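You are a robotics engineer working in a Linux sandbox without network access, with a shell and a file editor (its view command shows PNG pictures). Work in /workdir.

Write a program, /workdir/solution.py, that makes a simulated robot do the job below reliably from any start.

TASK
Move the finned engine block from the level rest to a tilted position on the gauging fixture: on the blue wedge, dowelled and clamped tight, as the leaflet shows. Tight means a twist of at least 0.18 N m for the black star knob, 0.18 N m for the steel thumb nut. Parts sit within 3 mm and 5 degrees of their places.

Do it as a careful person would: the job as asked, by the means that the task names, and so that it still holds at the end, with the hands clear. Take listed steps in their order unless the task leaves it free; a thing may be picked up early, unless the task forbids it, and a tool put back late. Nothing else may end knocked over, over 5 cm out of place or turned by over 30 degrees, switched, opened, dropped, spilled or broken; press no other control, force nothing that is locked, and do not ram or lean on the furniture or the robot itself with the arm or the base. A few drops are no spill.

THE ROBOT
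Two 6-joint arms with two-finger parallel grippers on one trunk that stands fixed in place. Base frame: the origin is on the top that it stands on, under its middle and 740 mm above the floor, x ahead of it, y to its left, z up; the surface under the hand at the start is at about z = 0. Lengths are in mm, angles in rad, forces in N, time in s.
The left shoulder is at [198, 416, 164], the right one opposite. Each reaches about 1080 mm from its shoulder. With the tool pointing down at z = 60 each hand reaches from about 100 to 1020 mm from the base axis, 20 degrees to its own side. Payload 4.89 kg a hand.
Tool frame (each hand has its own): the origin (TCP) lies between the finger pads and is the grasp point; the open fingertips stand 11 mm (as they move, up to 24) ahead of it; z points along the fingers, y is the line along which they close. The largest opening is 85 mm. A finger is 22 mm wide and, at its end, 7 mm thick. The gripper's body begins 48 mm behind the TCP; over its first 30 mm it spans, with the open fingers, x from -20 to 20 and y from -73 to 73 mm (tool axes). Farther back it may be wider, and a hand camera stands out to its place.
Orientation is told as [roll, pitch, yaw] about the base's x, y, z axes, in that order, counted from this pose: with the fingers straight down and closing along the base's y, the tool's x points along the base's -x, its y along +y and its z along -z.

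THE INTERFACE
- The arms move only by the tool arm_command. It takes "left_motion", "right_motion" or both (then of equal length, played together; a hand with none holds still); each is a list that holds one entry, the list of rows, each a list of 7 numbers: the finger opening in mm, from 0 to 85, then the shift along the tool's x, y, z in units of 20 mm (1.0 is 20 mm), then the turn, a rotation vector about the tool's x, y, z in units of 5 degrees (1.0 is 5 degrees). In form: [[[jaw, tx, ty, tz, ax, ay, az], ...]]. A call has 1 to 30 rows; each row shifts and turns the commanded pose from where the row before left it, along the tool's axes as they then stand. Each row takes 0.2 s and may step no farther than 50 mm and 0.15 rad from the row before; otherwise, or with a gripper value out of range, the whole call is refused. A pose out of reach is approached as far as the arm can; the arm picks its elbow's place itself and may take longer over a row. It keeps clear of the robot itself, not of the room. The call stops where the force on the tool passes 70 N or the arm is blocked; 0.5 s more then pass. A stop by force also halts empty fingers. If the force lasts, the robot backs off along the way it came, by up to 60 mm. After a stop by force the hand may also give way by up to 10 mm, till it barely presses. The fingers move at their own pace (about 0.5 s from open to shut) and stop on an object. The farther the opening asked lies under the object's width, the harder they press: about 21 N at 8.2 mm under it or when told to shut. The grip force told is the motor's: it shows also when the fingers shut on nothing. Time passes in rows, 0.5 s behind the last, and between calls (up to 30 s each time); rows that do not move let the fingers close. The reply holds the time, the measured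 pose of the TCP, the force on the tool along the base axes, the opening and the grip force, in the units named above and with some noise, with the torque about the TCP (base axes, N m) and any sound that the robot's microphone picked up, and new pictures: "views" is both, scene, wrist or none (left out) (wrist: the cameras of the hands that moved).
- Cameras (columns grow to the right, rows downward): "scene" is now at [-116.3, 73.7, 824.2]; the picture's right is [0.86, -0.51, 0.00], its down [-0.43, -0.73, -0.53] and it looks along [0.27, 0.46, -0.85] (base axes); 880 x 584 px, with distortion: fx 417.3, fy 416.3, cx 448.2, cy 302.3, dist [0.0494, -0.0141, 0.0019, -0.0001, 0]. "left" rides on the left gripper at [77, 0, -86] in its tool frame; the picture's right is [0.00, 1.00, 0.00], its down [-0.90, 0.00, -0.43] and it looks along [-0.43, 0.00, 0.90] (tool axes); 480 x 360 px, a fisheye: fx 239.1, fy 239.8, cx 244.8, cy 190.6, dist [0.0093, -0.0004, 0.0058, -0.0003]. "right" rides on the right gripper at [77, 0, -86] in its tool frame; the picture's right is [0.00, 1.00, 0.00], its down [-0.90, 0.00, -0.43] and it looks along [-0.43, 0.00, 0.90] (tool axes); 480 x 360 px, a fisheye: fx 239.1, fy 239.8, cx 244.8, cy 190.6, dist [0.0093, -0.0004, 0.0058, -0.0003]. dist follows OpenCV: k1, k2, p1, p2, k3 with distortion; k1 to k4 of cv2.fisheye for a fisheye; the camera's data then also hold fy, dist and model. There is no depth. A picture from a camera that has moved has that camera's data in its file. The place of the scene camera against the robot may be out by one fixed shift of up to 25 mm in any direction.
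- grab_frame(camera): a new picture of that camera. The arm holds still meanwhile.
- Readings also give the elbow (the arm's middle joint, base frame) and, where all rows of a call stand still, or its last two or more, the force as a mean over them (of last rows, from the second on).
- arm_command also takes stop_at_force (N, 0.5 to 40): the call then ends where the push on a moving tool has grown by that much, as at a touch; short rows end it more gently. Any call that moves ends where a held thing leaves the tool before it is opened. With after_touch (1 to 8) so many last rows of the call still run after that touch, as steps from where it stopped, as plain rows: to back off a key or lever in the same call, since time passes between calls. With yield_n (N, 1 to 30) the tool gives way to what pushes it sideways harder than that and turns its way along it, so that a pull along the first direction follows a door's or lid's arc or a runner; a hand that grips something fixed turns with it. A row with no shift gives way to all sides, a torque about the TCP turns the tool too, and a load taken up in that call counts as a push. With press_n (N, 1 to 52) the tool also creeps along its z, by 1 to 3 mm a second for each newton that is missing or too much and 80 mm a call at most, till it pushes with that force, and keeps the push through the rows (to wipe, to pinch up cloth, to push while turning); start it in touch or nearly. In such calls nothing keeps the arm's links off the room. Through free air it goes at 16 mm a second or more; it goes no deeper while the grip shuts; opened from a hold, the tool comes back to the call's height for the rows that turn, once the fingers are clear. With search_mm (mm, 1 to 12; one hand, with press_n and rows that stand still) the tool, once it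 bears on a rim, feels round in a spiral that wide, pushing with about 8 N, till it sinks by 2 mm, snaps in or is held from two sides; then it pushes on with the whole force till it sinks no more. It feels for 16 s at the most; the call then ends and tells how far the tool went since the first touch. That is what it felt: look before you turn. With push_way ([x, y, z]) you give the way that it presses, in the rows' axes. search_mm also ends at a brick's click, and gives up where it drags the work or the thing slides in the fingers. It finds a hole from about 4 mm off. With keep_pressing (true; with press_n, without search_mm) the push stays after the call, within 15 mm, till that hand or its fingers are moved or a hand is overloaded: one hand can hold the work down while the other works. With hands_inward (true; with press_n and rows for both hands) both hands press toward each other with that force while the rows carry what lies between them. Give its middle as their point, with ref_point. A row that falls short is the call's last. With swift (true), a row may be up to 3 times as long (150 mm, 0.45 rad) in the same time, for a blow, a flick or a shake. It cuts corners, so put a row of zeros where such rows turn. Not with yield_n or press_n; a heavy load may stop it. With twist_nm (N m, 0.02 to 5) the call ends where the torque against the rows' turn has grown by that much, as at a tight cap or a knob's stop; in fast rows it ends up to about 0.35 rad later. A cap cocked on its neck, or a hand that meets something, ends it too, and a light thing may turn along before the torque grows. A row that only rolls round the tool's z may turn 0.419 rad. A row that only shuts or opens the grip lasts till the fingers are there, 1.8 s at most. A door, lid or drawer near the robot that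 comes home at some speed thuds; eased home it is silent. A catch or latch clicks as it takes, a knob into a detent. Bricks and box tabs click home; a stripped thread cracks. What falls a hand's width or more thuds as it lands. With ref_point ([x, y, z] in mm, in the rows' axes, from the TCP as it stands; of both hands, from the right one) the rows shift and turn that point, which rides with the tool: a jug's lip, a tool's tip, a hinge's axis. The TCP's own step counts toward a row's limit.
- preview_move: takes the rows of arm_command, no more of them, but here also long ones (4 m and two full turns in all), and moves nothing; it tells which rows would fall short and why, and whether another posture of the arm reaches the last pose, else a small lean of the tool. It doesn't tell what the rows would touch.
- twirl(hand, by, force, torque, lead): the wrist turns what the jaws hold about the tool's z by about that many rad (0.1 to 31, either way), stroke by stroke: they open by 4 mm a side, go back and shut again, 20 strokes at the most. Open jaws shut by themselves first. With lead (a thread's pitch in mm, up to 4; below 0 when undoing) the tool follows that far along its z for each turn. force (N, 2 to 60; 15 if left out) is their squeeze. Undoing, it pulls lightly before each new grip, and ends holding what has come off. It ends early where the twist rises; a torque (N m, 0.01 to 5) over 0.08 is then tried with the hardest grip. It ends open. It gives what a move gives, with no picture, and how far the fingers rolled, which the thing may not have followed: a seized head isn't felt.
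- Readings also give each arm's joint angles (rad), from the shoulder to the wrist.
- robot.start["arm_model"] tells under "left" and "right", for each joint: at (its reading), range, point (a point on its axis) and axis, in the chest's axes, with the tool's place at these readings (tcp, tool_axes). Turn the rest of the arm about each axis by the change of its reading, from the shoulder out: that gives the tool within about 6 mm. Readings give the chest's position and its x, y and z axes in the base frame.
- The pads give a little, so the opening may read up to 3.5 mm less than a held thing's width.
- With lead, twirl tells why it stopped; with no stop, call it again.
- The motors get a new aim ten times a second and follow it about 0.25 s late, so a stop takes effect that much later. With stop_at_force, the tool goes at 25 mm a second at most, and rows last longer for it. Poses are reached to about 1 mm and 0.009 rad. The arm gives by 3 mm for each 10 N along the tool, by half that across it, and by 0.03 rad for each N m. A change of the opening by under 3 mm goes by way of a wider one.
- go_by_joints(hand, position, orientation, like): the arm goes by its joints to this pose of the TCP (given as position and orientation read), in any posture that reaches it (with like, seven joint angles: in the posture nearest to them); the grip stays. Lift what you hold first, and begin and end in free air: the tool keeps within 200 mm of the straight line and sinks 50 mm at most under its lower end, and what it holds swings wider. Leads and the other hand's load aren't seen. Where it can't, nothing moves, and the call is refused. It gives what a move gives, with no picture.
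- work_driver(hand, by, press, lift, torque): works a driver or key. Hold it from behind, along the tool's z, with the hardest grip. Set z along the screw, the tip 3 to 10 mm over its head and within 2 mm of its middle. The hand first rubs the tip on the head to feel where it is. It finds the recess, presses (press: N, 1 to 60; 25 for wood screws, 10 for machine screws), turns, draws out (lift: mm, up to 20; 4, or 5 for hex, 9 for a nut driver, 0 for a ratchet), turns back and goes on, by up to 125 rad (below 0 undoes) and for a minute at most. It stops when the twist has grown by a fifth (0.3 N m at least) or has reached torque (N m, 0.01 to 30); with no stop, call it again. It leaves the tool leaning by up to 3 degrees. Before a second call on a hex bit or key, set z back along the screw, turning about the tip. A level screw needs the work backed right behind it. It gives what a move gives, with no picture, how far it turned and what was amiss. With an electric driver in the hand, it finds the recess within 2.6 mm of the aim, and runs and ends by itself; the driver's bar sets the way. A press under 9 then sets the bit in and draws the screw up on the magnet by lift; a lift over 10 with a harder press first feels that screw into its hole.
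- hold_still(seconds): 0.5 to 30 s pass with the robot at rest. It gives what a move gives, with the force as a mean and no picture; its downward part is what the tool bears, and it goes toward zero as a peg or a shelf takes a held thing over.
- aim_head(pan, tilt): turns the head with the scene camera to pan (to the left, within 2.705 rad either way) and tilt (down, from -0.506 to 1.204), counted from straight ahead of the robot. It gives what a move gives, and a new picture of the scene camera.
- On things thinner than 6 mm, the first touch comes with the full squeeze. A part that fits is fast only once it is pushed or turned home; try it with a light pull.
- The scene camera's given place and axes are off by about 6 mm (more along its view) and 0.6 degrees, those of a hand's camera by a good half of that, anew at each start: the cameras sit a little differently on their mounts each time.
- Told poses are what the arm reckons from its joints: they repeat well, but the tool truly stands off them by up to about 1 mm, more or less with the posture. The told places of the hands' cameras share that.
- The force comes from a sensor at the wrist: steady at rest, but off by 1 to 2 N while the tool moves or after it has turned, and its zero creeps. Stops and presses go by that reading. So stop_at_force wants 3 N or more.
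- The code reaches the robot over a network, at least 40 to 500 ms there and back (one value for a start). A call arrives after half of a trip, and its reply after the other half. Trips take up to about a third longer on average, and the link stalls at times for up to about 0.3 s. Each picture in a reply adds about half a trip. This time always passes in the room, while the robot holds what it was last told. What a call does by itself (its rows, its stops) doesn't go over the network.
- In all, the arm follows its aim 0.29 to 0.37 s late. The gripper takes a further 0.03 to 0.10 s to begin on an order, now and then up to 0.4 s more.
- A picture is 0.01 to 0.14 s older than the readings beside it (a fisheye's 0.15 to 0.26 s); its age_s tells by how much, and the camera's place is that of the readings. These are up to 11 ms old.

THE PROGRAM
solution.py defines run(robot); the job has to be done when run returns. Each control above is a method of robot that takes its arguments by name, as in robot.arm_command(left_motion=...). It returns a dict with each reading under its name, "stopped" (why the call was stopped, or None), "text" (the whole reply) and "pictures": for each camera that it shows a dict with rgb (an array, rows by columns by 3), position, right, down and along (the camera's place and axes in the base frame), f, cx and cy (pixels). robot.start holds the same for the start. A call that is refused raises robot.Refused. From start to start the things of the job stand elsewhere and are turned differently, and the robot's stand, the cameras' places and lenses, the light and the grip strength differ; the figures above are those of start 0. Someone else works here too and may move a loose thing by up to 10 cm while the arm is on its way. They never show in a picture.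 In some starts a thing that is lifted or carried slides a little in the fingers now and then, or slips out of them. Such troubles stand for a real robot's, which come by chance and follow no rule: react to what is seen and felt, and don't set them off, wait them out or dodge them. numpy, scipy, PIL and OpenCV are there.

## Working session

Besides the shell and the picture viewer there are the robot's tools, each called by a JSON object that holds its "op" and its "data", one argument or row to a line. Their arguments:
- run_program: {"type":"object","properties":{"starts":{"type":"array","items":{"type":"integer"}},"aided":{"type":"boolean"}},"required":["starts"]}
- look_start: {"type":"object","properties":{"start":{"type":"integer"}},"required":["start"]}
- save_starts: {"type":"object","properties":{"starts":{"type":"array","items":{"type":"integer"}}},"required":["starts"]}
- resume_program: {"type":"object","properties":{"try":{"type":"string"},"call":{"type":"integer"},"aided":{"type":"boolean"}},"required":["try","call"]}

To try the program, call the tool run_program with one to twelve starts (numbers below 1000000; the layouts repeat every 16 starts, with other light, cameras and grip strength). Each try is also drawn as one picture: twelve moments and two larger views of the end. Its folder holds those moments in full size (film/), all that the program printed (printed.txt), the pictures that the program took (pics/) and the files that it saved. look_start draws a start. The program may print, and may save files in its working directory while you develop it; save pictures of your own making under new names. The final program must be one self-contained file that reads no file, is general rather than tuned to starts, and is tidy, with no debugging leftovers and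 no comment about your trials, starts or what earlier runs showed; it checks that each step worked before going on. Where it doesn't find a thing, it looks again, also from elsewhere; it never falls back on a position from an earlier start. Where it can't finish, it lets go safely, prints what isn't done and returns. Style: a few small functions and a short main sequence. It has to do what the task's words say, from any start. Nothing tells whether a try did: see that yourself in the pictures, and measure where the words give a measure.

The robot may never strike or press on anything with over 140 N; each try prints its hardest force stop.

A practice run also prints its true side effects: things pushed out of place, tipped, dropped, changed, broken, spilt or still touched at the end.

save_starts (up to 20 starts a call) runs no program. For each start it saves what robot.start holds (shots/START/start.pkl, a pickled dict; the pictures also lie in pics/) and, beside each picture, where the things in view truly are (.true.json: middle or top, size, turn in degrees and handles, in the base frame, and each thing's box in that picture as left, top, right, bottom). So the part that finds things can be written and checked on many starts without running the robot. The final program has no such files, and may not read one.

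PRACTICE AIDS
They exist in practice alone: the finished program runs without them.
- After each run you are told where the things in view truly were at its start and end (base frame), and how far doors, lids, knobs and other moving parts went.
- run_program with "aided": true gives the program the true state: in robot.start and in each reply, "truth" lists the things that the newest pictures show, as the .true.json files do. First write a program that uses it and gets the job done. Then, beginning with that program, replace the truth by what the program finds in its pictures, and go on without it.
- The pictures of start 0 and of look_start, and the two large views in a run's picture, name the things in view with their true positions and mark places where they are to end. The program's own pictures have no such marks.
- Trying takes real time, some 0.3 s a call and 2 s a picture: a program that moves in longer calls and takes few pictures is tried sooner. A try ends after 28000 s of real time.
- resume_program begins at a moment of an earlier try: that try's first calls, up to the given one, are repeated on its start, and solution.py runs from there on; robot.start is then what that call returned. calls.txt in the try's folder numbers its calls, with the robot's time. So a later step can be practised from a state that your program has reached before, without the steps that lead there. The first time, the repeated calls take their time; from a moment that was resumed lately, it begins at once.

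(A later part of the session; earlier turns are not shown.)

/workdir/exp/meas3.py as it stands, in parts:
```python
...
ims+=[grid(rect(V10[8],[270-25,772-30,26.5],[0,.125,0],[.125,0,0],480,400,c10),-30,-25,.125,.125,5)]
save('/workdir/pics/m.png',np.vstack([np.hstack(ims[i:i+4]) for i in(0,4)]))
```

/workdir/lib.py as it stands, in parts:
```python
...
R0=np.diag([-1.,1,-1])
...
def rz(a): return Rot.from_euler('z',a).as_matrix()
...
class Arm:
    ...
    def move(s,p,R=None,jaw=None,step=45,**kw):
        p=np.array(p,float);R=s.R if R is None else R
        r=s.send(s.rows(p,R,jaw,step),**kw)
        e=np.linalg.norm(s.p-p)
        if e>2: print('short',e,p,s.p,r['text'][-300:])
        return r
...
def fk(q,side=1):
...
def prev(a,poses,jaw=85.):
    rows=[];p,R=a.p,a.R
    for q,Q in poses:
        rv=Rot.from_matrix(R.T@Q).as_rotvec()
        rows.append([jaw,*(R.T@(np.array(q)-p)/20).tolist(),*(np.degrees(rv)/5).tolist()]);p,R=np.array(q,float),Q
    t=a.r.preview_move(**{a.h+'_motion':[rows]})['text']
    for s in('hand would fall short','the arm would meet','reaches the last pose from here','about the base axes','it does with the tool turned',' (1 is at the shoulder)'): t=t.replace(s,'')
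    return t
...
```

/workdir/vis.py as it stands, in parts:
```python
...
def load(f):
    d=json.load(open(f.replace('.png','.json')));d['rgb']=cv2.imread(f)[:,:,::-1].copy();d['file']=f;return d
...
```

```bash
cd /workdir; for s in 0 6; do echo == $s; cat runs/008_start$s/printed.txt | cut -c1-190 | grep -v "every row"; done
```

```text
== 0
goq [-1.3   0.    1.5   1.5   1.57 -1.3 ] [-1.299, 0.0, 0.0, 1.499, 1.501, 1.573, -1.3] None 4.0
goq [-1.3   0.    1.5   0.71  0.79 -0.51] [-1.3, -0.002, 0.0, 1.501, 0.719, 0.785, -0.513] None 5.9
goq [-1.3   0.    1.5  -0.07  0.2   0.27] [-1.302, 0.002, 0.0, 1.501, -0.075, 0.202, 0.265] None 7.8
goq [-1.3   0.    1.5  -0.86 -0.79  1.06] [-1.302, 0.0, 0.0, 1.501, -0.853, -0.785, 1.056] None 10.0
goq [-1.3   0.    1.5  -1.64 -1.57  1.84] [-1.302, -0.473, 0.0, 1.854, 1.381, 1.571, -1.302] None 13.7
nut -90 L left : row 4 (row 4:  the robot's body; short by 18.0 mm and 0.0 rad; no clear posture ;  by [0.0, 0.262, 0.0] rad )
nut 0 L left : row 4 (row 4:  the robot's body; short by 18.0 mm and 0.0 rad; no clear posture ;  by [-0.192, 0.192, 0.0] rad )
nut 90 L left : row 4 (row 4:  the robot's body; short by 18.0 mm and 0.0 rad; no clear posture ;  by [-0.192, 0.192, 0.0] rad )
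nut 180 L left : row 2, 3, 4 (row 2: joint 6 at its end; short by 200.0 mm and 0.908 rad; no clear posture ;  by [0.192, -0.192, 0.0] rad )
wedge 180 L left : row 2, 3, 4 (row 2: joint 6 at its end; short by 150.0 mm and 1.03 rad; another posture of the arm reaches the last pose)
dowel lo -90 L left : row 4 (row 4:  the robot's body; short by 8.0 mm and 0.0 rad; no clear posture ;  by [0.0, 0.244, 0.087] rad )
dowel lo 0 L left : row 4 (row 4:  the robot's body; short by 8.0 mm and 0.0 rad; no clear posture ;  by [-0.262, 0.0, 0.0] rad )
dowel lo 90 L left : row 4 (row 4:  the robot's body; short by 8.0 mm and 0.0 rad; no clear posture ;  by [0.0, -0.244, -0.087] rad )
dowel lo 180 L left : row 2, 3, 4 (row 2: joint 6 at its end; short by 153.0 mm and 0.82 rad; no clear posture ;  by [0.192, -0.175, -0.07] rad )
dowel hi 180 L left : row 2, 3, 4 (row 2: joint 6 at its end; short by 131.0 mm and 0.925 rad; another posture of the arm reaches the last pose)
knob 180 L left : row 2, 3, 4 (row 2: joint 6 at its end; short by 152.0 mm and 0.838 rad; another posture of the arm reaches the last pose)
goq [-2.    0.    1.5  -1.64 -1.57  1.84] [-2.002, -0.473, 0.0, 1.854, 1.379, 1.569, -1.309] None 20.5
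goq [-2.7   0.    1.5  -1.64 -1.57  1.84] [-2.705, -0.471, 0.0, 1.85, 1.374, 1.567, -1.306] None 22.3
nut -90 R right : row 2, 3 (row 2:  the other arm; short by 17.0 mm and 0.035 rad; another posture of the arm reaches the last pose)
nut 0 R right : row 2, 3 (row 2:  the other arm; short by 17.0 mm and 0.0 rad; another posture of the arm reaches the last pose)
nut 90 R right : row 2, 3 (row 2:  the other arm; short by 17.0 mm and 0.035 rad; another posture of the arm reaches the last pose)
nut 180 R right : row 2, 3 (row 2:  the other arm; short by 18.0 mm and 0.087 rad; another posture of the arm reaches the last pose)
wedge -90 R right : row 2, 3, 4 (row 2:  the other arm; short by 17.0 mm and 0.035 rad; no clear posture ;  by [0.524, 0.0, 0.0] rad )
wedge 0 R right : row 2, 3, 4 (row 2:  the other arm; short by 17.0 mm and 0.0 rad; no clear posture ;  by [0.524, 0.0, 0.0] rad )
wedge 90 R right : row 2, 3, 4 (row 2:  the other arm; short by 17.0 mm and 0.035 rad; no clear posture ;  by [0.524, 0.0, 0.0] rad )
wedge 180 R right : row 2, 3, 4 (row 2:  the other arm; short by 18.0 mm and 0.087 rad; no clear posture ;  by [0.524, 0.0, 0.0] rad )
dowel hi -90 R right : row 3 (row 3:  the other arm; short by 5.0 mm and 0.0 rad; another posture of the arm reaches the last pose)
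dowel hi 0 R right : row 3, 4 (row 3:  the other arm; short by 4.0 mm and 0.0 rad; no clear posture ;  by [0.262, 0.0, 0.0] rad )
dowel hi 90 R right : row 3 (row 3:  the other arm; short by 5.0 mm and 0.0 rad; another posture of the arm reaches the last pose)
knob -90 R right : row 3, 4 (row 3:  the other arm; short by 54.0 mm and 0.0 rad; another posture of the arm reaches the last pose)
knob 0 R right : row 3, 4 (row 3:  the other arm; short by 54.0 mm and 0.0 rad; another posture of the arm reaches the last pose)
knob 90 R right : row 3, 4 (row 3:  the other arm; short by 54.0 mm and 0.0 rad; another posture of the arm reaches the last pose)
knob 180 R right : row 3, 4 (row 3:  the other arm; short by 54.0 mm and 0.0 rad; another posture of the arm reaches the last pose)
== 6
goq [-1.3   0.    1.5   1.5   1.57 -1.3 ] [-1.299, -0.002, 0.0, 1.501, 1.501, 1.574, -1.299] None 3.8
goq [-1.3   0.    1.5   0.71  0.79 -0.51] [-1.3, -0.002, 0.0, 1.501, 0.717, 0.785, -0.515] None 5.7
goq [-1.3   0.    1.5  -0.07  0.2   0.27] [-1.302, -0.002, 0.0, 1.503, -0.073, 0.199, 0.269] None 7.6
goq [-1.3   0.    1.5  -0.86 -0.79  1.06] [-1.3, -0.002, 0.0, 1.503, -0.853, -0.785, 1.056] None 9.7
goq [-1.3   0.    1.5  -1.64 -1.57  1.84] [-1.3, -0.473, 0.0, 1.854, 1.379, 1.571, -1.295] None 13.4
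nut -90 L left : row 3, 4 (row 3:  the robot's body; short by 29.0 mm and 0.0 rad; no clear posture ;  by [0.0, 0.262, 0.0] rad )
nut 0 L left : row 3, 4 (row 3:  the robot's body; short by 28.0 mm and 0.0 rad; no clear posture ;  by [0.0, 0.262, 0.0] rad )
nut 90 L left : row 3, 4 (row 3:  the robot's body; short by 29.0 mm and 0.0 rad; no clear posture ;  by [0.0, 0.262, 0.0] rad )
nut 180 L left : row 2, 3, 4 (row 2: joint 6 at its end; short by 206.0 mm and 0.925 rad; no clear posture ;  by [0.262, 0.0, 0.0] rad )
wedge -90 L left : row 4 (row 4:  the robot's body; short by 15.0 mm and 0.0 rad; no clear posture ;  by [0.0, 0.262, 0.0] rad )
wedge 0 L left : row 3, 4 (row 3:  the robot's body; short by 13.0 mm and 0.0 rad; no clear posture ;  by [-0.192, 0.192, 0.0] rad )
wedge 90 L left : row 3, 4 (row 3:  the robot's body; short by 12.0 mm and 0.0 rad; no clear posture ;  by [-0.192, 0.192, 0.0] rad )
wedge 180 L left : row 2, 3, 4 (row 2: joint 6 at its end; short by 151.0 mm and 1.03 rad; no clear posture ;  by [0.262, 0.0, 0.0] rad )
dowel lo -90 L left : row 4 (row 4:  the robot's body; short by 43.0 mm and 0.0 rad; another posture of the arm reaches the last pose)
dowel lo 0 L left : row 4 (row 4:  the robot's body; short by 59.0 mm and 0.0 rad; no clear posture ;  by [-0.192, 0.175, 0.07] rad )
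dowel lo 90 L left : row 4 (row 4:  the robot's body; short by 43.0 mm and 0.0 rad; another posture of the arm reaches the last pose)
dowel lo 180 L left : row 2, 3, 4 (row 2: joint 6 at its end; short by 154.0 mm and 0.838 rad; another posture of the arm reaches the last pose)
dowel hi -90 L left : row 4 (row 4:  the robot's body; short by 31.0 mm and 0.0 rad; no clear posture ;  by [0.0, 0.244, 0.087] rad )
dowel hi 0 L left : row 4 (row 4:  the robot's body; short by 31.0 mm and 0.0 rad; no clear posture ;  by [-0.192, 0.175, 0.07] rad )
dowel hi 90 L left : row 4 (row 4:  the robot's body; short by 59.0 mm and 0.0 rad; no clear posture ;  by [-0.192, 0.175, 0.07] rad )
dowel hi 180 L left : row 2, 3, 4 (row 2: joint 6 at its end; short by 131.0 mm and 0.925 rad; no clear posture ;  by [0.262, 0.0, 0.0] rad )
knob 180 L left : row 2, 3, 4 (row 2: joint 6 at its end; short by 152.0 mm and 0.838 rad; another posture of the arm reaches the last pose)
goq [-2.    0.    1.5  -1.64 -1.57  1.84] [-2.002, -0.473, 0.0, 1.854, 1.379, 1.569, -1.302] None 17.9
goq [-2.7   0.    1.5  -1.64 -1.57  1.84] [-2.707, -0.471, 0.0, 1.852, 1.375, 1.566, -1.312] None 19.7
nut -90 R right : row 2, 3 (row 2:  the other arm; short by 24.0 mm and 0.052 rad; another posture of the arm reaches the last pose)
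nut 0 R right : row 2, 3, 4 (row 2:  the other arm; short by 24.0 mm and 0.0 rad; no clear posture ;  by [0.0, 0.262, 0.0] rad )
nut 90 R right : row 2, 3 (row 2:  the other arm; short by 24.0 mm and 0.052 rad; another posture of the arm reaches the last pose)
nut 180 R right : row 2, 3 (row 2:  the other arm; short by 25.0 mm and 0.105 rad; another posture of the arm reaches the last pose)
wedge -90 R right : row 2, 3, 4 (row 2:  the other arm; short by 24.0 mm and 0.052 rad; no clear posture )
wedge 0 R right : row 2, 3, 4 (row 2:  the other arm; short by 24.0 mm and 0.0 rad; no clear posture )
wedge 90 R right : row 2, 3, 4 (row 2:  the other arm; short by 24.0 mm and 0.052 rad; no clear posture )
wedge 180 R right : row 2, 3, 4 (row 2:  the other arm; short by 25.0 mm and 0.105 rad; no clear posture ;  by [0.524, 0.0, 0.0] rad )
dowel lo 0 R right : row 4 (row 4:  the other arm; short by 51.0 mm and 0.0 rad; no clear posture ;  by [-0.192, 0.175, 0.07] rad )
dowel hi -90 R right : row 3, 4 (row 3:  the other arm; short by 79.0 mm and 0.0 rad; no clear posture )
dowel hi 0 R right : row 3, 4 (row 3:  the other arm; short by 48.0 mm and 0.0 rad; no clear posture ;  by [0.367, 0.349, 0.122] rad )
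dowel hi 90 R right : row 3, 4 (row 3:  the other arm; short by 41.0 mm and 0.0 rad; no clear posture )
dowel hi 180 R right : row 3, 4 (row 3:  the other arm; short by 48.0 mm and 0.0 rad; no clear posture ;  by [0.524, 0.0, 0.0] rad )
knob -90 R right : row 3, 4 (row 3:  the other arm; short by 54.0 mm and 0.0 rad; no clear posture ;  by [0.0, 0.244, 0.087] rad )
knob 0 R right : row 3, 4 (row 3:  the other arm; short by 54.0 mm and 0.0 rad; another posture of the arm reaches the last pose)
knob 90 R right : row 3, 4 (row 3:  the other arm; short by 54.0 mm and 0.0 rad; another posture of the arm reaches the last pose)
knob 180 R right : row 3, 4 (row 3:  the other arm; short by 54.0 mm and 0.0 rad; another posture of the arm reaches the last pose)
```

```bash
cd /workdir
cat >> lib.py <<'E'
def ik(p,R,side=1):
    z=np.array([0,0,1.]);tz=R[:,2];d=p-242.1*tz-[60,420*side,164.]
    ph=np.arctan2(d[1],d[0])+side*np.arcsin(133.8/np.hypot(d[0],d[1]));f=np.array([np.cos(ph),np.sin(ph),0]);l=side*np.cross(f,z)
    q5=np.arccos(tz@l);a=np.arctan2(-tz@f,-tz@z);e=np.cos(a)*f-np.sin(a)*z;w=d-100*e;h,v=w@f,w[2]
    q3=np.arccos((h*h+v*v-425**2-392.2**2)/(2*425*392.2));q1=np.arctan2(h,v)-np.arctan2(392.2*np.sin(q3),425+392.2*np.cos(q3))
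    return np.array([-side*ph,q1,q3,q1+q3-a,q5,np.arctan2(np.cross(-e,R[:,0])@(-side*tz),-e@R[:,0])])
E
cat > exp/e6.py <<'E'
import json,re
def run(robot):
    a=Arm(robot,'left');b=Arm(robot,'right')
    b.move([300,-500,350])
    a.move([400,700,250])
    g=np.random.default_rng(0);out=[]
    while len(out)<700:
        az=g.uniform(-.6,1.3);u=np.array([np.cos(az),np.sin(az),0]);z=g.uniform(20,260);th=g.uniform(0,2*np.pi)
        R=Rot.from_rotvec(g.uniform(0,.8)*np.array([np.cos(th),np.sin(th),0])).as_matrix()@rz(g.uniform(-2.8,2.8))@R0
        far=np.array([60,420,z])+u*480;near=np.array([60,420,z])+u*60
        with np.errstate(all='ignore'): Q=np.array([ik(far+(near-far)*k,R) for k in np.linspace(0,.65,8)])
        if not np.isfinite(Q[0]).all() or np.nanmax(np.abs(Q[:,5]))>2.7: continue
        q0=ik(a.p,a.R);jaw=float(g.choice([30,85]))
        t=prev(a,[fk(q0+(Q[0]-q0)*k) for k in(.25,.5,.75,1)]+[(near,R)],jaw)
        out.append([far.tolist(),near.tolist(),R.tolist(),jaw,t])
    json.dump(out,open('selfcol.json','w'))
E
cat lib.py exp/e6.py > solution.py; python3 -c "
from lib import *
print(ik(*fk([-1.159, 0.065, 2.41, 2.726, 2.021, 1.037])))"
```

```text
[-1.159  0.065  2.41   2.726  2.021  1.037]
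```

{"op": "run_program", "data": {
  "starts": [3]
}}

```text
start 3: the program ran to its end; ended at 93 s after 702 calls; force stops 0; side effects: none; picture: runs/009_start3/film.png
truly, at the start (base frame, mm): blue tilt wedge middle [260.0, 187.0, 50.0], turned -90.0 degrees; steel dowel middle [189.0, 632.0, 18.0], turned 123.0 degrees; steel dowel middle [222.0, 800.0, 18.0], turned -53.0 degrees; finned engine block middle [280.0, 692.0, 63.0], turned 142.0 degrees; brass clamp disc middle [403.0, 949.0, 8.0], turned 78.0 degrees; steel thumb nut middle [187.0, 870.0, 9.0], turned 82.0 degrees; black star knob middle [84.0, 720.0, 13.0], turned -105.0 degrees; hinge pin middle [385.0, -63.0, 47.0], turned -90.0 degrees; nylon washer middle [320.0, -37.0, 21.0], turned -90.0 degrees; nylon washer middle [320.0, -89.0, 21.0], turned -90.0 degrees; flanged bush middle [255.0, -37.0, 18.0], turned -90.0 degrees; hinge pin middle [385.0, -167.0, 47.0], turned -90.0 degrees; red tilt wedge middle [365.0, 194.0, 58.0], turned -90.0 degrees; peg board middle [320.0, -115.0, 13.0], turned -90.0 degrees; flanged bush middle [255.0, -89.0, 18.0], turned -90.0 degrees; red locking cap middle [320.0, -141.0, 18.0], turned 0.0 degrees
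truly, at the end (base frame, mm): blue tilt wedge middle [260.0, 187.0, 50.0], turned -90.0 degrees; steel dowel middle [189.0, 632.0, 18.0], turned 123.0 degrees; steel dowel middle [222.0, 800.0, 18.0], turned -53.0 degrees; finned engine block middle [280.0, 692.0, 63.0], turned 142.0 degrees; brass clamp disc middle [403.0, 949.0, 8.0], turned 78.0 degrees; steel thumb nut middle [187.0, 870.0, 9.0], turned 82.0 degrees; black star knob middle [84.0, 720.0, 13.0], turned -105.0 degrees; dowel holder middle [330.0, 840.0, 8.0], turned -90.0 degrees; leaflet middle [550.0, 426.0, 133.0], turned -90.0 degrees; short hinge leaf middle [250.0, -625.0, 18.0], turned -180.0 degrees; short hinge bracket middle [345.0, -635.0, 20.0], turned -90.0 degrees; leaflet middle [579.0, -410.0, 133.0], turned -90.0 degrees; long hinge bracket middle [355.0, -735.0, 20.0], turned -90.0 degrees; long hinge leaf middle [250.0, -755.0, 18.0], turned 180.0 degrees
```

```bash
cd /workdir; ls runs/009_start3; cat > exp/selfcol.py <<'E'
import sys;sys.path.insert(0,'/workdir')
from lib import *
import json,re,collections
import matplotlib;matplotlib.use('Agg');import matplotlib.pyplot as plt
D=json.load(open('/workdir/runs/009_start3/selfcol.json'))
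C=collections.Counter();B=[]
for far,near,R,jaw,t in D:
    m=re.search(r'\(row (\d): (.*?); short by ([\d.]+) mm and ([\d.]+)',t)
    if not m: C['ok']+=1;continue
    C[m[1]+m[2]]+=1
    if m[1]=='5' and 'body' in m[2] or 'itself' in m[2]:
        far,near,R=map(np.array,(far,near,R));p=near+(far-near)/420*float(m[3]);B.append((p,R,jaw,ik(p,R),float(m[4])))
print(C)
import pickle;pickle.dump(B,open('/workdir/exp/bound.pkl','wb'))
Q=np.array([b[3] for b in B]);W=np.array([b[0]-242*b[1][:,2]-[60,420,0] for b in B]);P=np.array([b[0]-[60,420,0] for b in B])
f,ax=plt.subplots(1,3,figsize=(15,4.5))
ax[0].scatter(Q[:,2],Q[:,3]-Q[:,1]-Q[:,2],c=Q[:,4],s=8);ax[1].scatter(np.hypot(*W[:,:2].T),W[:,2],c=Q[:,2],s=8);ax[2].scatter(np.hypot(*P[:,:2].T),P[:,2],c=Q[:,2],s=8)
plt.savefig('/workdir/pics/m.png',dpi=90)
E
python3 exp/selfcol.py
```

```text
calls.txt
film
film.png
pics
printed.txt
selfcol.json
solution.pyTraceback (most recent call last):
  File "/workdir/exp/selfcol.py", line 4, in <module>
    import matplotlib;matplotlib.use('Agg');import matplotlib.pyplot as plt
    ^^^^^^^^^^^^^^^^^
ModuleNotFoundError: No module named 'matplotlib'
```

```bash
cd /workdir; sed -i '/matplotlib/d;/^f,ax/,$d' exp/selfcol.py; cat >> exp/selfcol.py <<'E'
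from scipy.optimize import least_squares
print(len(B),np.percentile([b[4] for b in B],[50,90,99]),np.percentile(Q[:,2],[0,10,50,90,100]))
Rm=np.array([b[1] for b in B]);Pp=np.array([b[0] for b in B]);J=np.array([b[2] for b in B])
z=np.array([0,0,1.]);q0,q1,q3,q4,q5,q6=Q.T[:,:,None];f=np.c_[np.cos(q0),-np.sin(q0),0*q0];l=np.cross(f,z);b=np.array([60,420,164.])+0*f
up=np.sin(q1)*f+np.cos(q1)*z;el=b+425*up;fo=np.sin(q1+q3)*f+np.cos(q1+q3)*z;w1=el+392.2*fo;a=q1+q3-q4;e=np.cos(a)*f-np.sin(a)*z;w=w1+133.8*l+100*e;tz=Rm[:,:,2];tx=Rm[:,:,0];ty=Rm[:,:,1]
def sd(A,Bb,C,Dd):
    t=np.linspace(0,1,25)[None,:,None];X=A[:,None]+(Bb-A)[:,None]*t;d=(Dd-C)[:,None]
    s=np.clip(((X-C[:,None])*d).sum(-1)/((d*d).sum(-1)+1e-9),0,1);return np.linalg.norm(X-C[:,None]-s[...,None]*d,axis=-1).min(1)
x0=dict(bz=30,br=62,s1=140,sr=62,ur=52,fr=40,a0=0,a1=80,ar=42,e0=-10,e1=60,er=42,t0=-10,t1=90,tr=42,g1=160,gr=42,cx=77,cz=-86,cr=22,fy=55,fz=-55,fr2=20)
def gaps(v):
    X=dict(zip(x0,v));F=dict(base=(b-164*z,b+X['bz']*z,X['br']),sh=(b,b+X['s1']*l,X['sr']),up=(b+138*l,el+138*l,X['ur']))
    M=dict(fore=(el+150*fo+7*l,w1+7*l,X['fr']),w1=(w1+X['a0']*l,w1+X['a1']*l,X['ar']),w2=(w1+133.8*l+X['e0']*e,w1+133.8*l+X['e1']*e,X['er']),w3=(w+X['t0']*tz,w+X['t1']*tz,X['tr']),gr=(w+100*tz,w+X['g1']*tz,X['gr']),cam=(Pp+X['cx']*tx+X['cz']*tz,Pp+X['cz']*tz,X['cr']),fin=(Pp+X['fz']*tz+X['fy']*ty,Pp+X['fz']*tz-X['fy']*ty,X['fr2']),tip=(Pp+15*tz+(J[:,None]/2)*ty,Pp+15*tz-J[:,None]/2*ty,14))
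    return {(i,k):sd(m[0],m[1],n[0],n[1])-m[2]-n[2] for i,m in M.items() for k,n in F.items()}
v0=np.array(list(x0.values()),float)
def res(v): return np.r_[np.min(list(gaps(v).values()),0),(v-v0)*.15]
print(np.percentile(res(v0)[:len(B)],[1,10,50,90,99]).round(1))
s=least_squares(res,v0,loss='soft_l1',f_scale=2,diff_step=1e-2);G=gaps(s.x)
print(dict(zip(x0,s.x.round().tolist())));r=res(s.x)[:len(B)];print(np.percentile(r,[0,1,10,50,90,99,100]).round(1))
k=np.argmin(list(G.values()),0)
for i,n in enumerate(G):
    if (k==i).any(): print(n,(k==i).sum(),np.percentile(r[k==i],[0,10,50,90,100]).round(1))
E
python3 exp/selfcol.py
```

```text
Counter({"5 the robot's body": 679, "5the arm can't take that pose from this posture": 14, 'ok': 4, '5joint 6 at its end': 2, '5joint 1 at its end': 1})
679 [0. 0. 0.] [2.23638087 2.33213634 2.58676556 2.77469378 2.79333265]
[-2.5  9.  25.6 37.  58.4]
{'bz': 25.0, 'br': 55.0, 's1': 140.0, 'sr': 69.0, 'ur': 65.0, 'fr': 79.0, 'a0': 0.0, 'a1': 80.0, 'ar': 63.0, 'e0': -10.0, 'e1': 60.0, 'er': 49.0, 't0': -10.0, 't1': 90.0, 'tr': 42.0, 'g1': 160.0, 'gr': 42.0, 'cx': 82.0, 'cz': -93.0, 'cr': 28.0, 'fy': 45.0, 'fz': -10.0, 'fr2': 36.0}
[-32.2 -14.8  -5.1  -0.3   7.2  19.9  28.1]
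('fore', 'base') 1 [-1.5 -1.5 -1.5 -1.5 -1.5]
('fore', 'up') 294 [-3.  -2.3 -1.1  8.9 23. ]
('cam', 'sh') 61 [-17.6  -5.    0.2   4.2   6.7]
('fin', 'base') 12 [-9.2 -2.9  0.9  8.2  8.9]
('fin', 'sh') 279 [-17.4  -8.1   0.2   6.2  28.1]
('fin', 'up') 11 [-32.2 -16.   -0.5   2.9   3.3]
('tip', 'base') 2 [3.4 4.  6.4 8.9 9.5]
('tip', 'sh') 19 [-9.8 -6.8 -0.4  7.1  8.1]
```

```bash
cd /workdir; sed -i '/^x0=dict/,$d' exp/selfcol.py; cat >> exp/selfcol.py <<'E'
print(np.histogram(Q[:,2],np.arange(2.2,2.85,.04)))
x0=dict(bz=25,br=60,s1=140,sr=70,ur=60,u0=60,a0=0,a1=80,ar=60,e0=-10,e1=60,er=55,t0=-10,t1=90,tr=55,g1=160,gr=55,cx=82,cz=-93,cr=28,fy=45,fz=-50,fr2=36,ty=10,tz=10,tr2=20,q3=279,oy=60,oy2=0)
def gaps(v):
    X=dict(zip(x0,v));F=dict(base=(b-164*z,b+X['bz']*z,X['br']),sh=(b,b+X['s1']*l,X['sr']),up=(b+138*l+X['u0']*up,el+138*l,X['ur']))
    jj=J[:,None]
    M=dict(w1=(w1+X['a0']*l,w1+X['a1']*l,X['ar']),w2=(w1+133.8*l+X['e0']*e,w1+133.8*l+X['e1']*e,X['er']),w3=(w+X['t0']*tz,w+X['t1']*tz,X['tr']),gr=(w+100*tz,w+X['g1']*tz,X['gr']),cam=(Pp+X['cx']*tx+X['cz']*tz,Pp+X['cz']*tz,X['cr']),fin=(Pp+X['fz']*tz+X['fy']*ty,Pp+X['fz']*tz-X['fy']*ty,X['fr2']),tip=(Pp+X['tz']*tz+(X['ty']+30+X['oy2']*(jj-57)/55)*ty,Pp+X['tz']*tz-(X['ty']+30+X['oy2']*(jj-57)/55)*ty,X['tr2']))
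    G={(i,k):sd(m[0],m[1],n[0],n[1])-m[2]-n[2] for i,m in M.items() for k,n in F.items()};G['q3']=(X['q3']/100-Q[:,2])*400
    return G
v0=np.array(list(x0.values()),float)
def res(v): return np.r_[np.min(list(gaps(v).values()),0),(v-v0)*.1]
print(np.percentile(res(v0)[:len(B)],[1,10,50,90,99]).round(1))
s=least_squares(lambda d:res(v0+d-100),100+0*v0,loss='soft_l1',f_scale=2,diff_step=1e-3);s.x=v0+s.x-100;G=gaps(s.x)
print(dict(zip(x0,s.x.round().tolist())));r=res(s.x)[:len(B)];print(np.percentile(r,[0,1,10,50,90,99,100]).round(1))
k=np.argmin(list(G.values()),0)
for i,n in enumerate(G):
    if (k==i).any(): print(n,(k==i).sum(),np.percentile(r[k==i],[0,10,50,90,100]).round(1))
E
python3 exp/selfcol.py
```

```text
Counter({"5 the robot's body": 679, "5the arm can't take that pose from this posture": 14, 'ok': 4, '5joint 6 at its end': 2, '5joint 1 at its end': 1})
679 [0. 0. 0.] [2.23638087 2.33213634 2.58676556 2.77469378 2.79333265]
(array([  1,  12,  37,  46,  33,  48,  38,  40,  43,  60,  54,  43,  44,
        34, 146,   0]), array([2.2 , 2.24, 2.28, 2.32, 2.36, 2.4 , 2.44, 2.48, 2.52, 2.56, 2.6 ,
       2.64, 2.68, 2.72, 2.76, 2.8 , 2.84]))
[-13.1  -2.7   6.3  15.4  56.9]
{'bz': 17.0, 'br': 75.0, 's1': 142.0, 'sr': 76.0, 'ur': 51.0, 'u0': 60.0, 'a0': 0.0, 'a1': 80.0, 'ar': 66.0, 'e0': -10.0, 'e1': 60.0, 'er': 55.0, 't0': -10.0, 't1': 90.0, 'tr': 55.0, 'g1': 151.0, 'gr': 65.0, 'cx': 74.0, 'cz': -107.0, 'cr': 36.0, 'fy': 66.0, 'fz': -50.0, 'fr2': 24.0, 'ty': 12.0, 'tz': -7.0, 'tr2': 28.0, 'q3': 278.0, 'oy': 60.0, 'oy2': -1.0}
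[-22.8 -15.6  -7.5  -0.1   5.3  44.6  82.8]
('w1', 'base') 97 [-1.6 -1.1 -0.2  5.9 82.8]
('gr', 'sh') 8 [-5.2 -3.  -0.1  4.2  4.3]
('cam', 'base') 1 [1.4 1.4 1.4 1.4 1.4]
('cam', 'sh') 95 [-22.8  -7.4   0.2   4.5  79.1]
('fin', 'base') 6 [-5.3 -5.2 -2.4  0.9  1.1]
('fin', 'sh') 145 [-20.6  -8.7   0.1   5.9  47.2]
('tip', 'base') 43 [-16.1  -8.4   0.5   9.9  20. ]
('tip', 'sh') 227 [-16.3  -9.7   0.1   4.5  71.4]
('tip', 'up') 2 [-10.7  -9.1  -2.9   3.3   4.9]
q3 55 [-5.3 -2.8 -0.1  2.4  3.4]
```

```bash
cd /workdir; ls -la . exp runs; cat lib.py
```

```text
.:
total 76
drwxr-xr-x  7 agent agent 4096 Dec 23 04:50 .
drwxr-xr-x 22 root  root  4096 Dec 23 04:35 ..
-rw-r--r--  1 agent agent  475 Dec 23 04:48 crops.py
drwxr-xr-x  2 agent agent 4096 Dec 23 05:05 exp
-rw-r--r--  1 agent agent 8991 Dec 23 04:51 geo.py
-rw-r--r--  1 agent agent 4391 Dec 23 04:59 lib.py
-rw-r--r--  1 agent agent  488 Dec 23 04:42 mont.py
drwxr-xr-x  2 agent agent 4096 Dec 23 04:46 pics
drwxr-xr-x 13 agent agent 4096 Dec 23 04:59 runs
drwxr-xr-x 18 agent agent 4096 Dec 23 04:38 shots
-rw-r--r--  1 agent agent 5310 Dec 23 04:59 solution.py
drwxr-xr-x  3 agent agent 4096 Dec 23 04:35 start0
-rw-r--r--  1 agent agent  609 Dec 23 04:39 summ.py
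-rw-r--r--  1 agent agent 1611 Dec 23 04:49 vis.py

exp:
total 224
drwxr-xr-x 2 agent agent   4096 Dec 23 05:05 .
drwxr-xr-x 7 agent agent   4096 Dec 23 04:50 ..
-rw-r--r-- 1 agent agent 174643 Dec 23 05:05 bound.pkl
-rw-r--r-- 1 agent agent    445 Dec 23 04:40 e1.py
-rw-r--r-- 1 agent agent    957 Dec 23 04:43 e2.py
-rw-r--r-- 1 agent agent    473 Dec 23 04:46 e3.py
-rw-r--r-- 1 agent agent   1031 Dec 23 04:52 e4.py
-rw-r--r-- 1 agent agent   1032 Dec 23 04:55 e5.py
-rw-r--r-- 1 agent agent    919 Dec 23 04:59 e6.py
-rw-r--r-- 1 agent agent   1570 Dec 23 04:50 m1.pkl
-rw-r--r-- 1 agent agent   1103 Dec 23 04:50 meas1.py
-rw-r--r-- 1 agent agent   1625 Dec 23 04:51 meas2.py
-rw-r--r-- 1 agent agent   1916 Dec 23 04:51 meas3.py
-rw-r--r-- 1 agent agent   3000 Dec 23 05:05 selfcol.py

runs:
total 52
drwxr-xr-x 13 agent agent 4096 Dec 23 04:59 .
drwxr-xr-x  7 agent agent 4096 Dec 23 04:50 ..
drwxr-xr-x  3 agent agent 4096 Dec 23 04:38 002_start1
drwxr-xr-x  4 agent agent 4096 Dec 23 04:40 003_start15
drwxr-xr-x  4 agent agent 4096 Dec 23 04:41 004_start15
drwxr-xr-x  4 agent agent 4096 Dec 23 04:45 005_start15
drwxr-xr-x  4 agent agent 4096 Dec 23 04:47 006_start1
drwxr-xr-x  4 agent agent 4096 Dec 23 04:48 006_start10
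drwxr-xr-x  4 agent agent 4096 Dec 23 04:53 007_start0
drwxr-xr-x  4 agent agent 4096 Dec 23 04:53 007_start6
drwxr-xr-x  4 agent agent 4096 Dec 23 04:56 008_start0
drwxr-xr-x  4 agent agent 4096 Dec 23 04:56 008_start6
drwxr-xr-x  4 agent agent 4096 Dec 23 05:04 009_start3
import numpy as np, cv2
from scipy.spatial.transform import Rotation as Rot
R0=np.diag([-1.,1,-1])
def ori2R(o): return Rot.from_euler('xyz',o).as_matrix()@R0
def R2ori(R): return Rot.from_matrix(R@R0).as_euler('xyz')
def rz(a): return Rot.from_euler('z',a).as_matrix()
def ry(a): return Rot.from_euler('y',a).as_matrix()
def rx(a): return Rot.from_euler('x',a).as_matrix()
CAM=np.array([77.,0,-86]); 
CAMR=np.array([[0,1,0],[-0.9019,0,-0.4318],[-0.4318,0,0.9019]]).T
class Arm:
    def __init__(s,robot,hand):
        s.r=robot;s.h=hand;s.last=robot.start;s.jaw=min(85,robot.start[hand+'_opening']);s.sync()
    def sync(s):
        s.p=np.array(s.last[s.h+'_position'],float);s.R=ori2R(s.last[s.h+'_orientation'])
    def rows(s,p,R,jaw=None,step=45,astep=0.14,p0=None,R0_=None):
        jaw=s.jaw if jaw is None else jaw
        p0=s.p if p0 is None else p0; Ra=s.R if R0_ is None else R0_
        rv=Rot.from_matrix(Ra.T@R).as_rotvec()
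        n=max(1,int(np.ceil(max(np.linalg.norm(p-p0)/step,np.linalg.norm(rv)/astep))))
        out=[];Rc=Ra
        for i in range(n):
            out.append([float(jaw),*(Rc.T@(p-p0)/n/20).tolist(),*(np.degrees(rv)/n/5).tolist()])
            Rc=Rc@Rot.from_rotvec(rv/n).as_matrix()
        return out
    def send(s,rows,**kw):
        for i in range(0,len(rows),30):
            k=dict(kw)
            if i+30<len(rows): k.pop('views',None)
            s.last=s.r.arm_command(**{s.h+'_motion':[rows[i:i+30]]},**k)
            if s.last['stopped']: print('STOP',s.last['stopped']);break
        s.jaw=rows[-1][0];s.sync();return s.last
    def move(s,p,R=None,jaw=None,step=45,**kw):
        p=np.array(p,float);R=s.R if R is None else R
        r=s.send(s.rows(p,R,jaw,step),**kw)
        e=np.linalg.norm(s.p-p)
        if e>2: print('short',e,p,s.p,r['text'][-300:])
        return r
    def look(s,target,dist,R):
        c=np.array(target)-dist*(R@CAMR[:,2])
        s.move(c-R@CAM,R)
        return s.r.grab_frame(camera=s.h)
def camR(az,el):
    "tool R so that camera looks in azimuth az, el below horizontal"
    return rz(az)@ry(-(np.pi/2-el-0.4466))@R0
def views(a,t,dist,L,safe=190):
    for az,el in L:
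        R=camR(np.radians(az),np.radians(el))
        c=np.array(t)-dist*(R@CAMR[:,2]);p=c-R@CAM
        if a.p[2]<safe-5: a.move(a.p+[0,0,safe-a.p[2]])
        a.move([p[0],p[1],max(p[2],safe)],R)
        a.look(t,dist,R);print(t,az,el,a.p,a.last[a.h+'_joint angles'])
def fk(q,side=1):
    "q=(q0,q1,q3,q4,q5,q6); side +1 left"
    q0,q1,q3,q4,q5,q6=q;z=np.array([0,0,1.])
    f=np.array([np.cos(q0),-side*np.sin(q0),0]);l=side*np.cross(f,z)
    b=np.array([60,420*side,164.]);a=q1+q3-q4
    el=b+425*(np.sin(q1)*f+np.cos(q1)*z);w1=el+392.2*(np.sin(q1+q3)*f+np.cos(q1+q3)*z)
    e=np.cos(a)*f-np.sin(a)*z;u=-np.cos(a)*z-np.sin(a)*f
    tz=u*np.sin(q5)+l*np.cos(q5);w=w1+133.8*l+100*e
    tx=Rot.from_rotvec(-side*tz*q6).apply(-e)
    return w+242.1*tz,np.array([tx,np.cross(tz,tx),tz]).T
def j7(q): return [float(v) for v in (q[0],q[1],0,*q[2:])]
def j6(q): return np.delete(q,2)
def prev(a,poses,jaw=85.):
    rows=[];p,R=a.p,a.R
    for q,Q in poses:
        rv=Rot.from_matrix(R.T@Q).as_rotvec()
        rows.append([jaw,*(R.T@(np.array(q)-p)/20).tolist(),*(np.degrees(rv)/5).tolist()]);p,R=np.array(q,float),Q
    t=a.r.preview_move(**{a.h+'_motion':[rows]})['text']
    for s in('hand would fall short','the arm would meet','reaches the last pose from here','about the base axes','it does with the tool turned',' (1 is at the shoulder)'): t=t.replace(s,'')
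    return t
def goq(a,q):
    p,R=fk(q,1 if a.h=='left' else -1)
    try: a.last=a.r.go_by_joints(hand=a.h,position=p.tolist(),orientation=R2ori(R).tolist(),like=j7(q))
    except a.r.Refused as e: print('refused',q,e);return
    a.sync();print('goq',np.round(q,2),a.last[a.h+'_joint angles'],a.last['stopped'],a.last['t'])
def ik(p,R,side=1):
    z=np.array([0,0,1.]);tz=R[:,2];d=p-242.1*tz-[60,420*side,164.]
    ph=np.arctan2(d[1],d[0])+side*np.arcsin(133.8/np.hypot(d[0],d[1]));f=np.array([np.cos(ph),np.sin(ph),0]);l=side*np.cross(f,z)
    q5=np.arccos(tz@l);a=np.arctan2(-tz@f,-tz@z);e=np.cos(a)*f-np.sin(a)*z;w=d-100*e;h,v=w@f,w[2]
    q3=np.arccos((h*h+v*v-425**2-392.2**2)/(2*425*392.2));q1=np.arctan2(h,v)-np.arctan2(392.2*np.sin(q3),425+392.2*np.cos(q3))
    return np.array([-side*ph,q1,q3,q1+q3-a,q5,np.arctan2(np.cross(-e,R[:,0])@(-side*tz),-e@R[:,0])])
```

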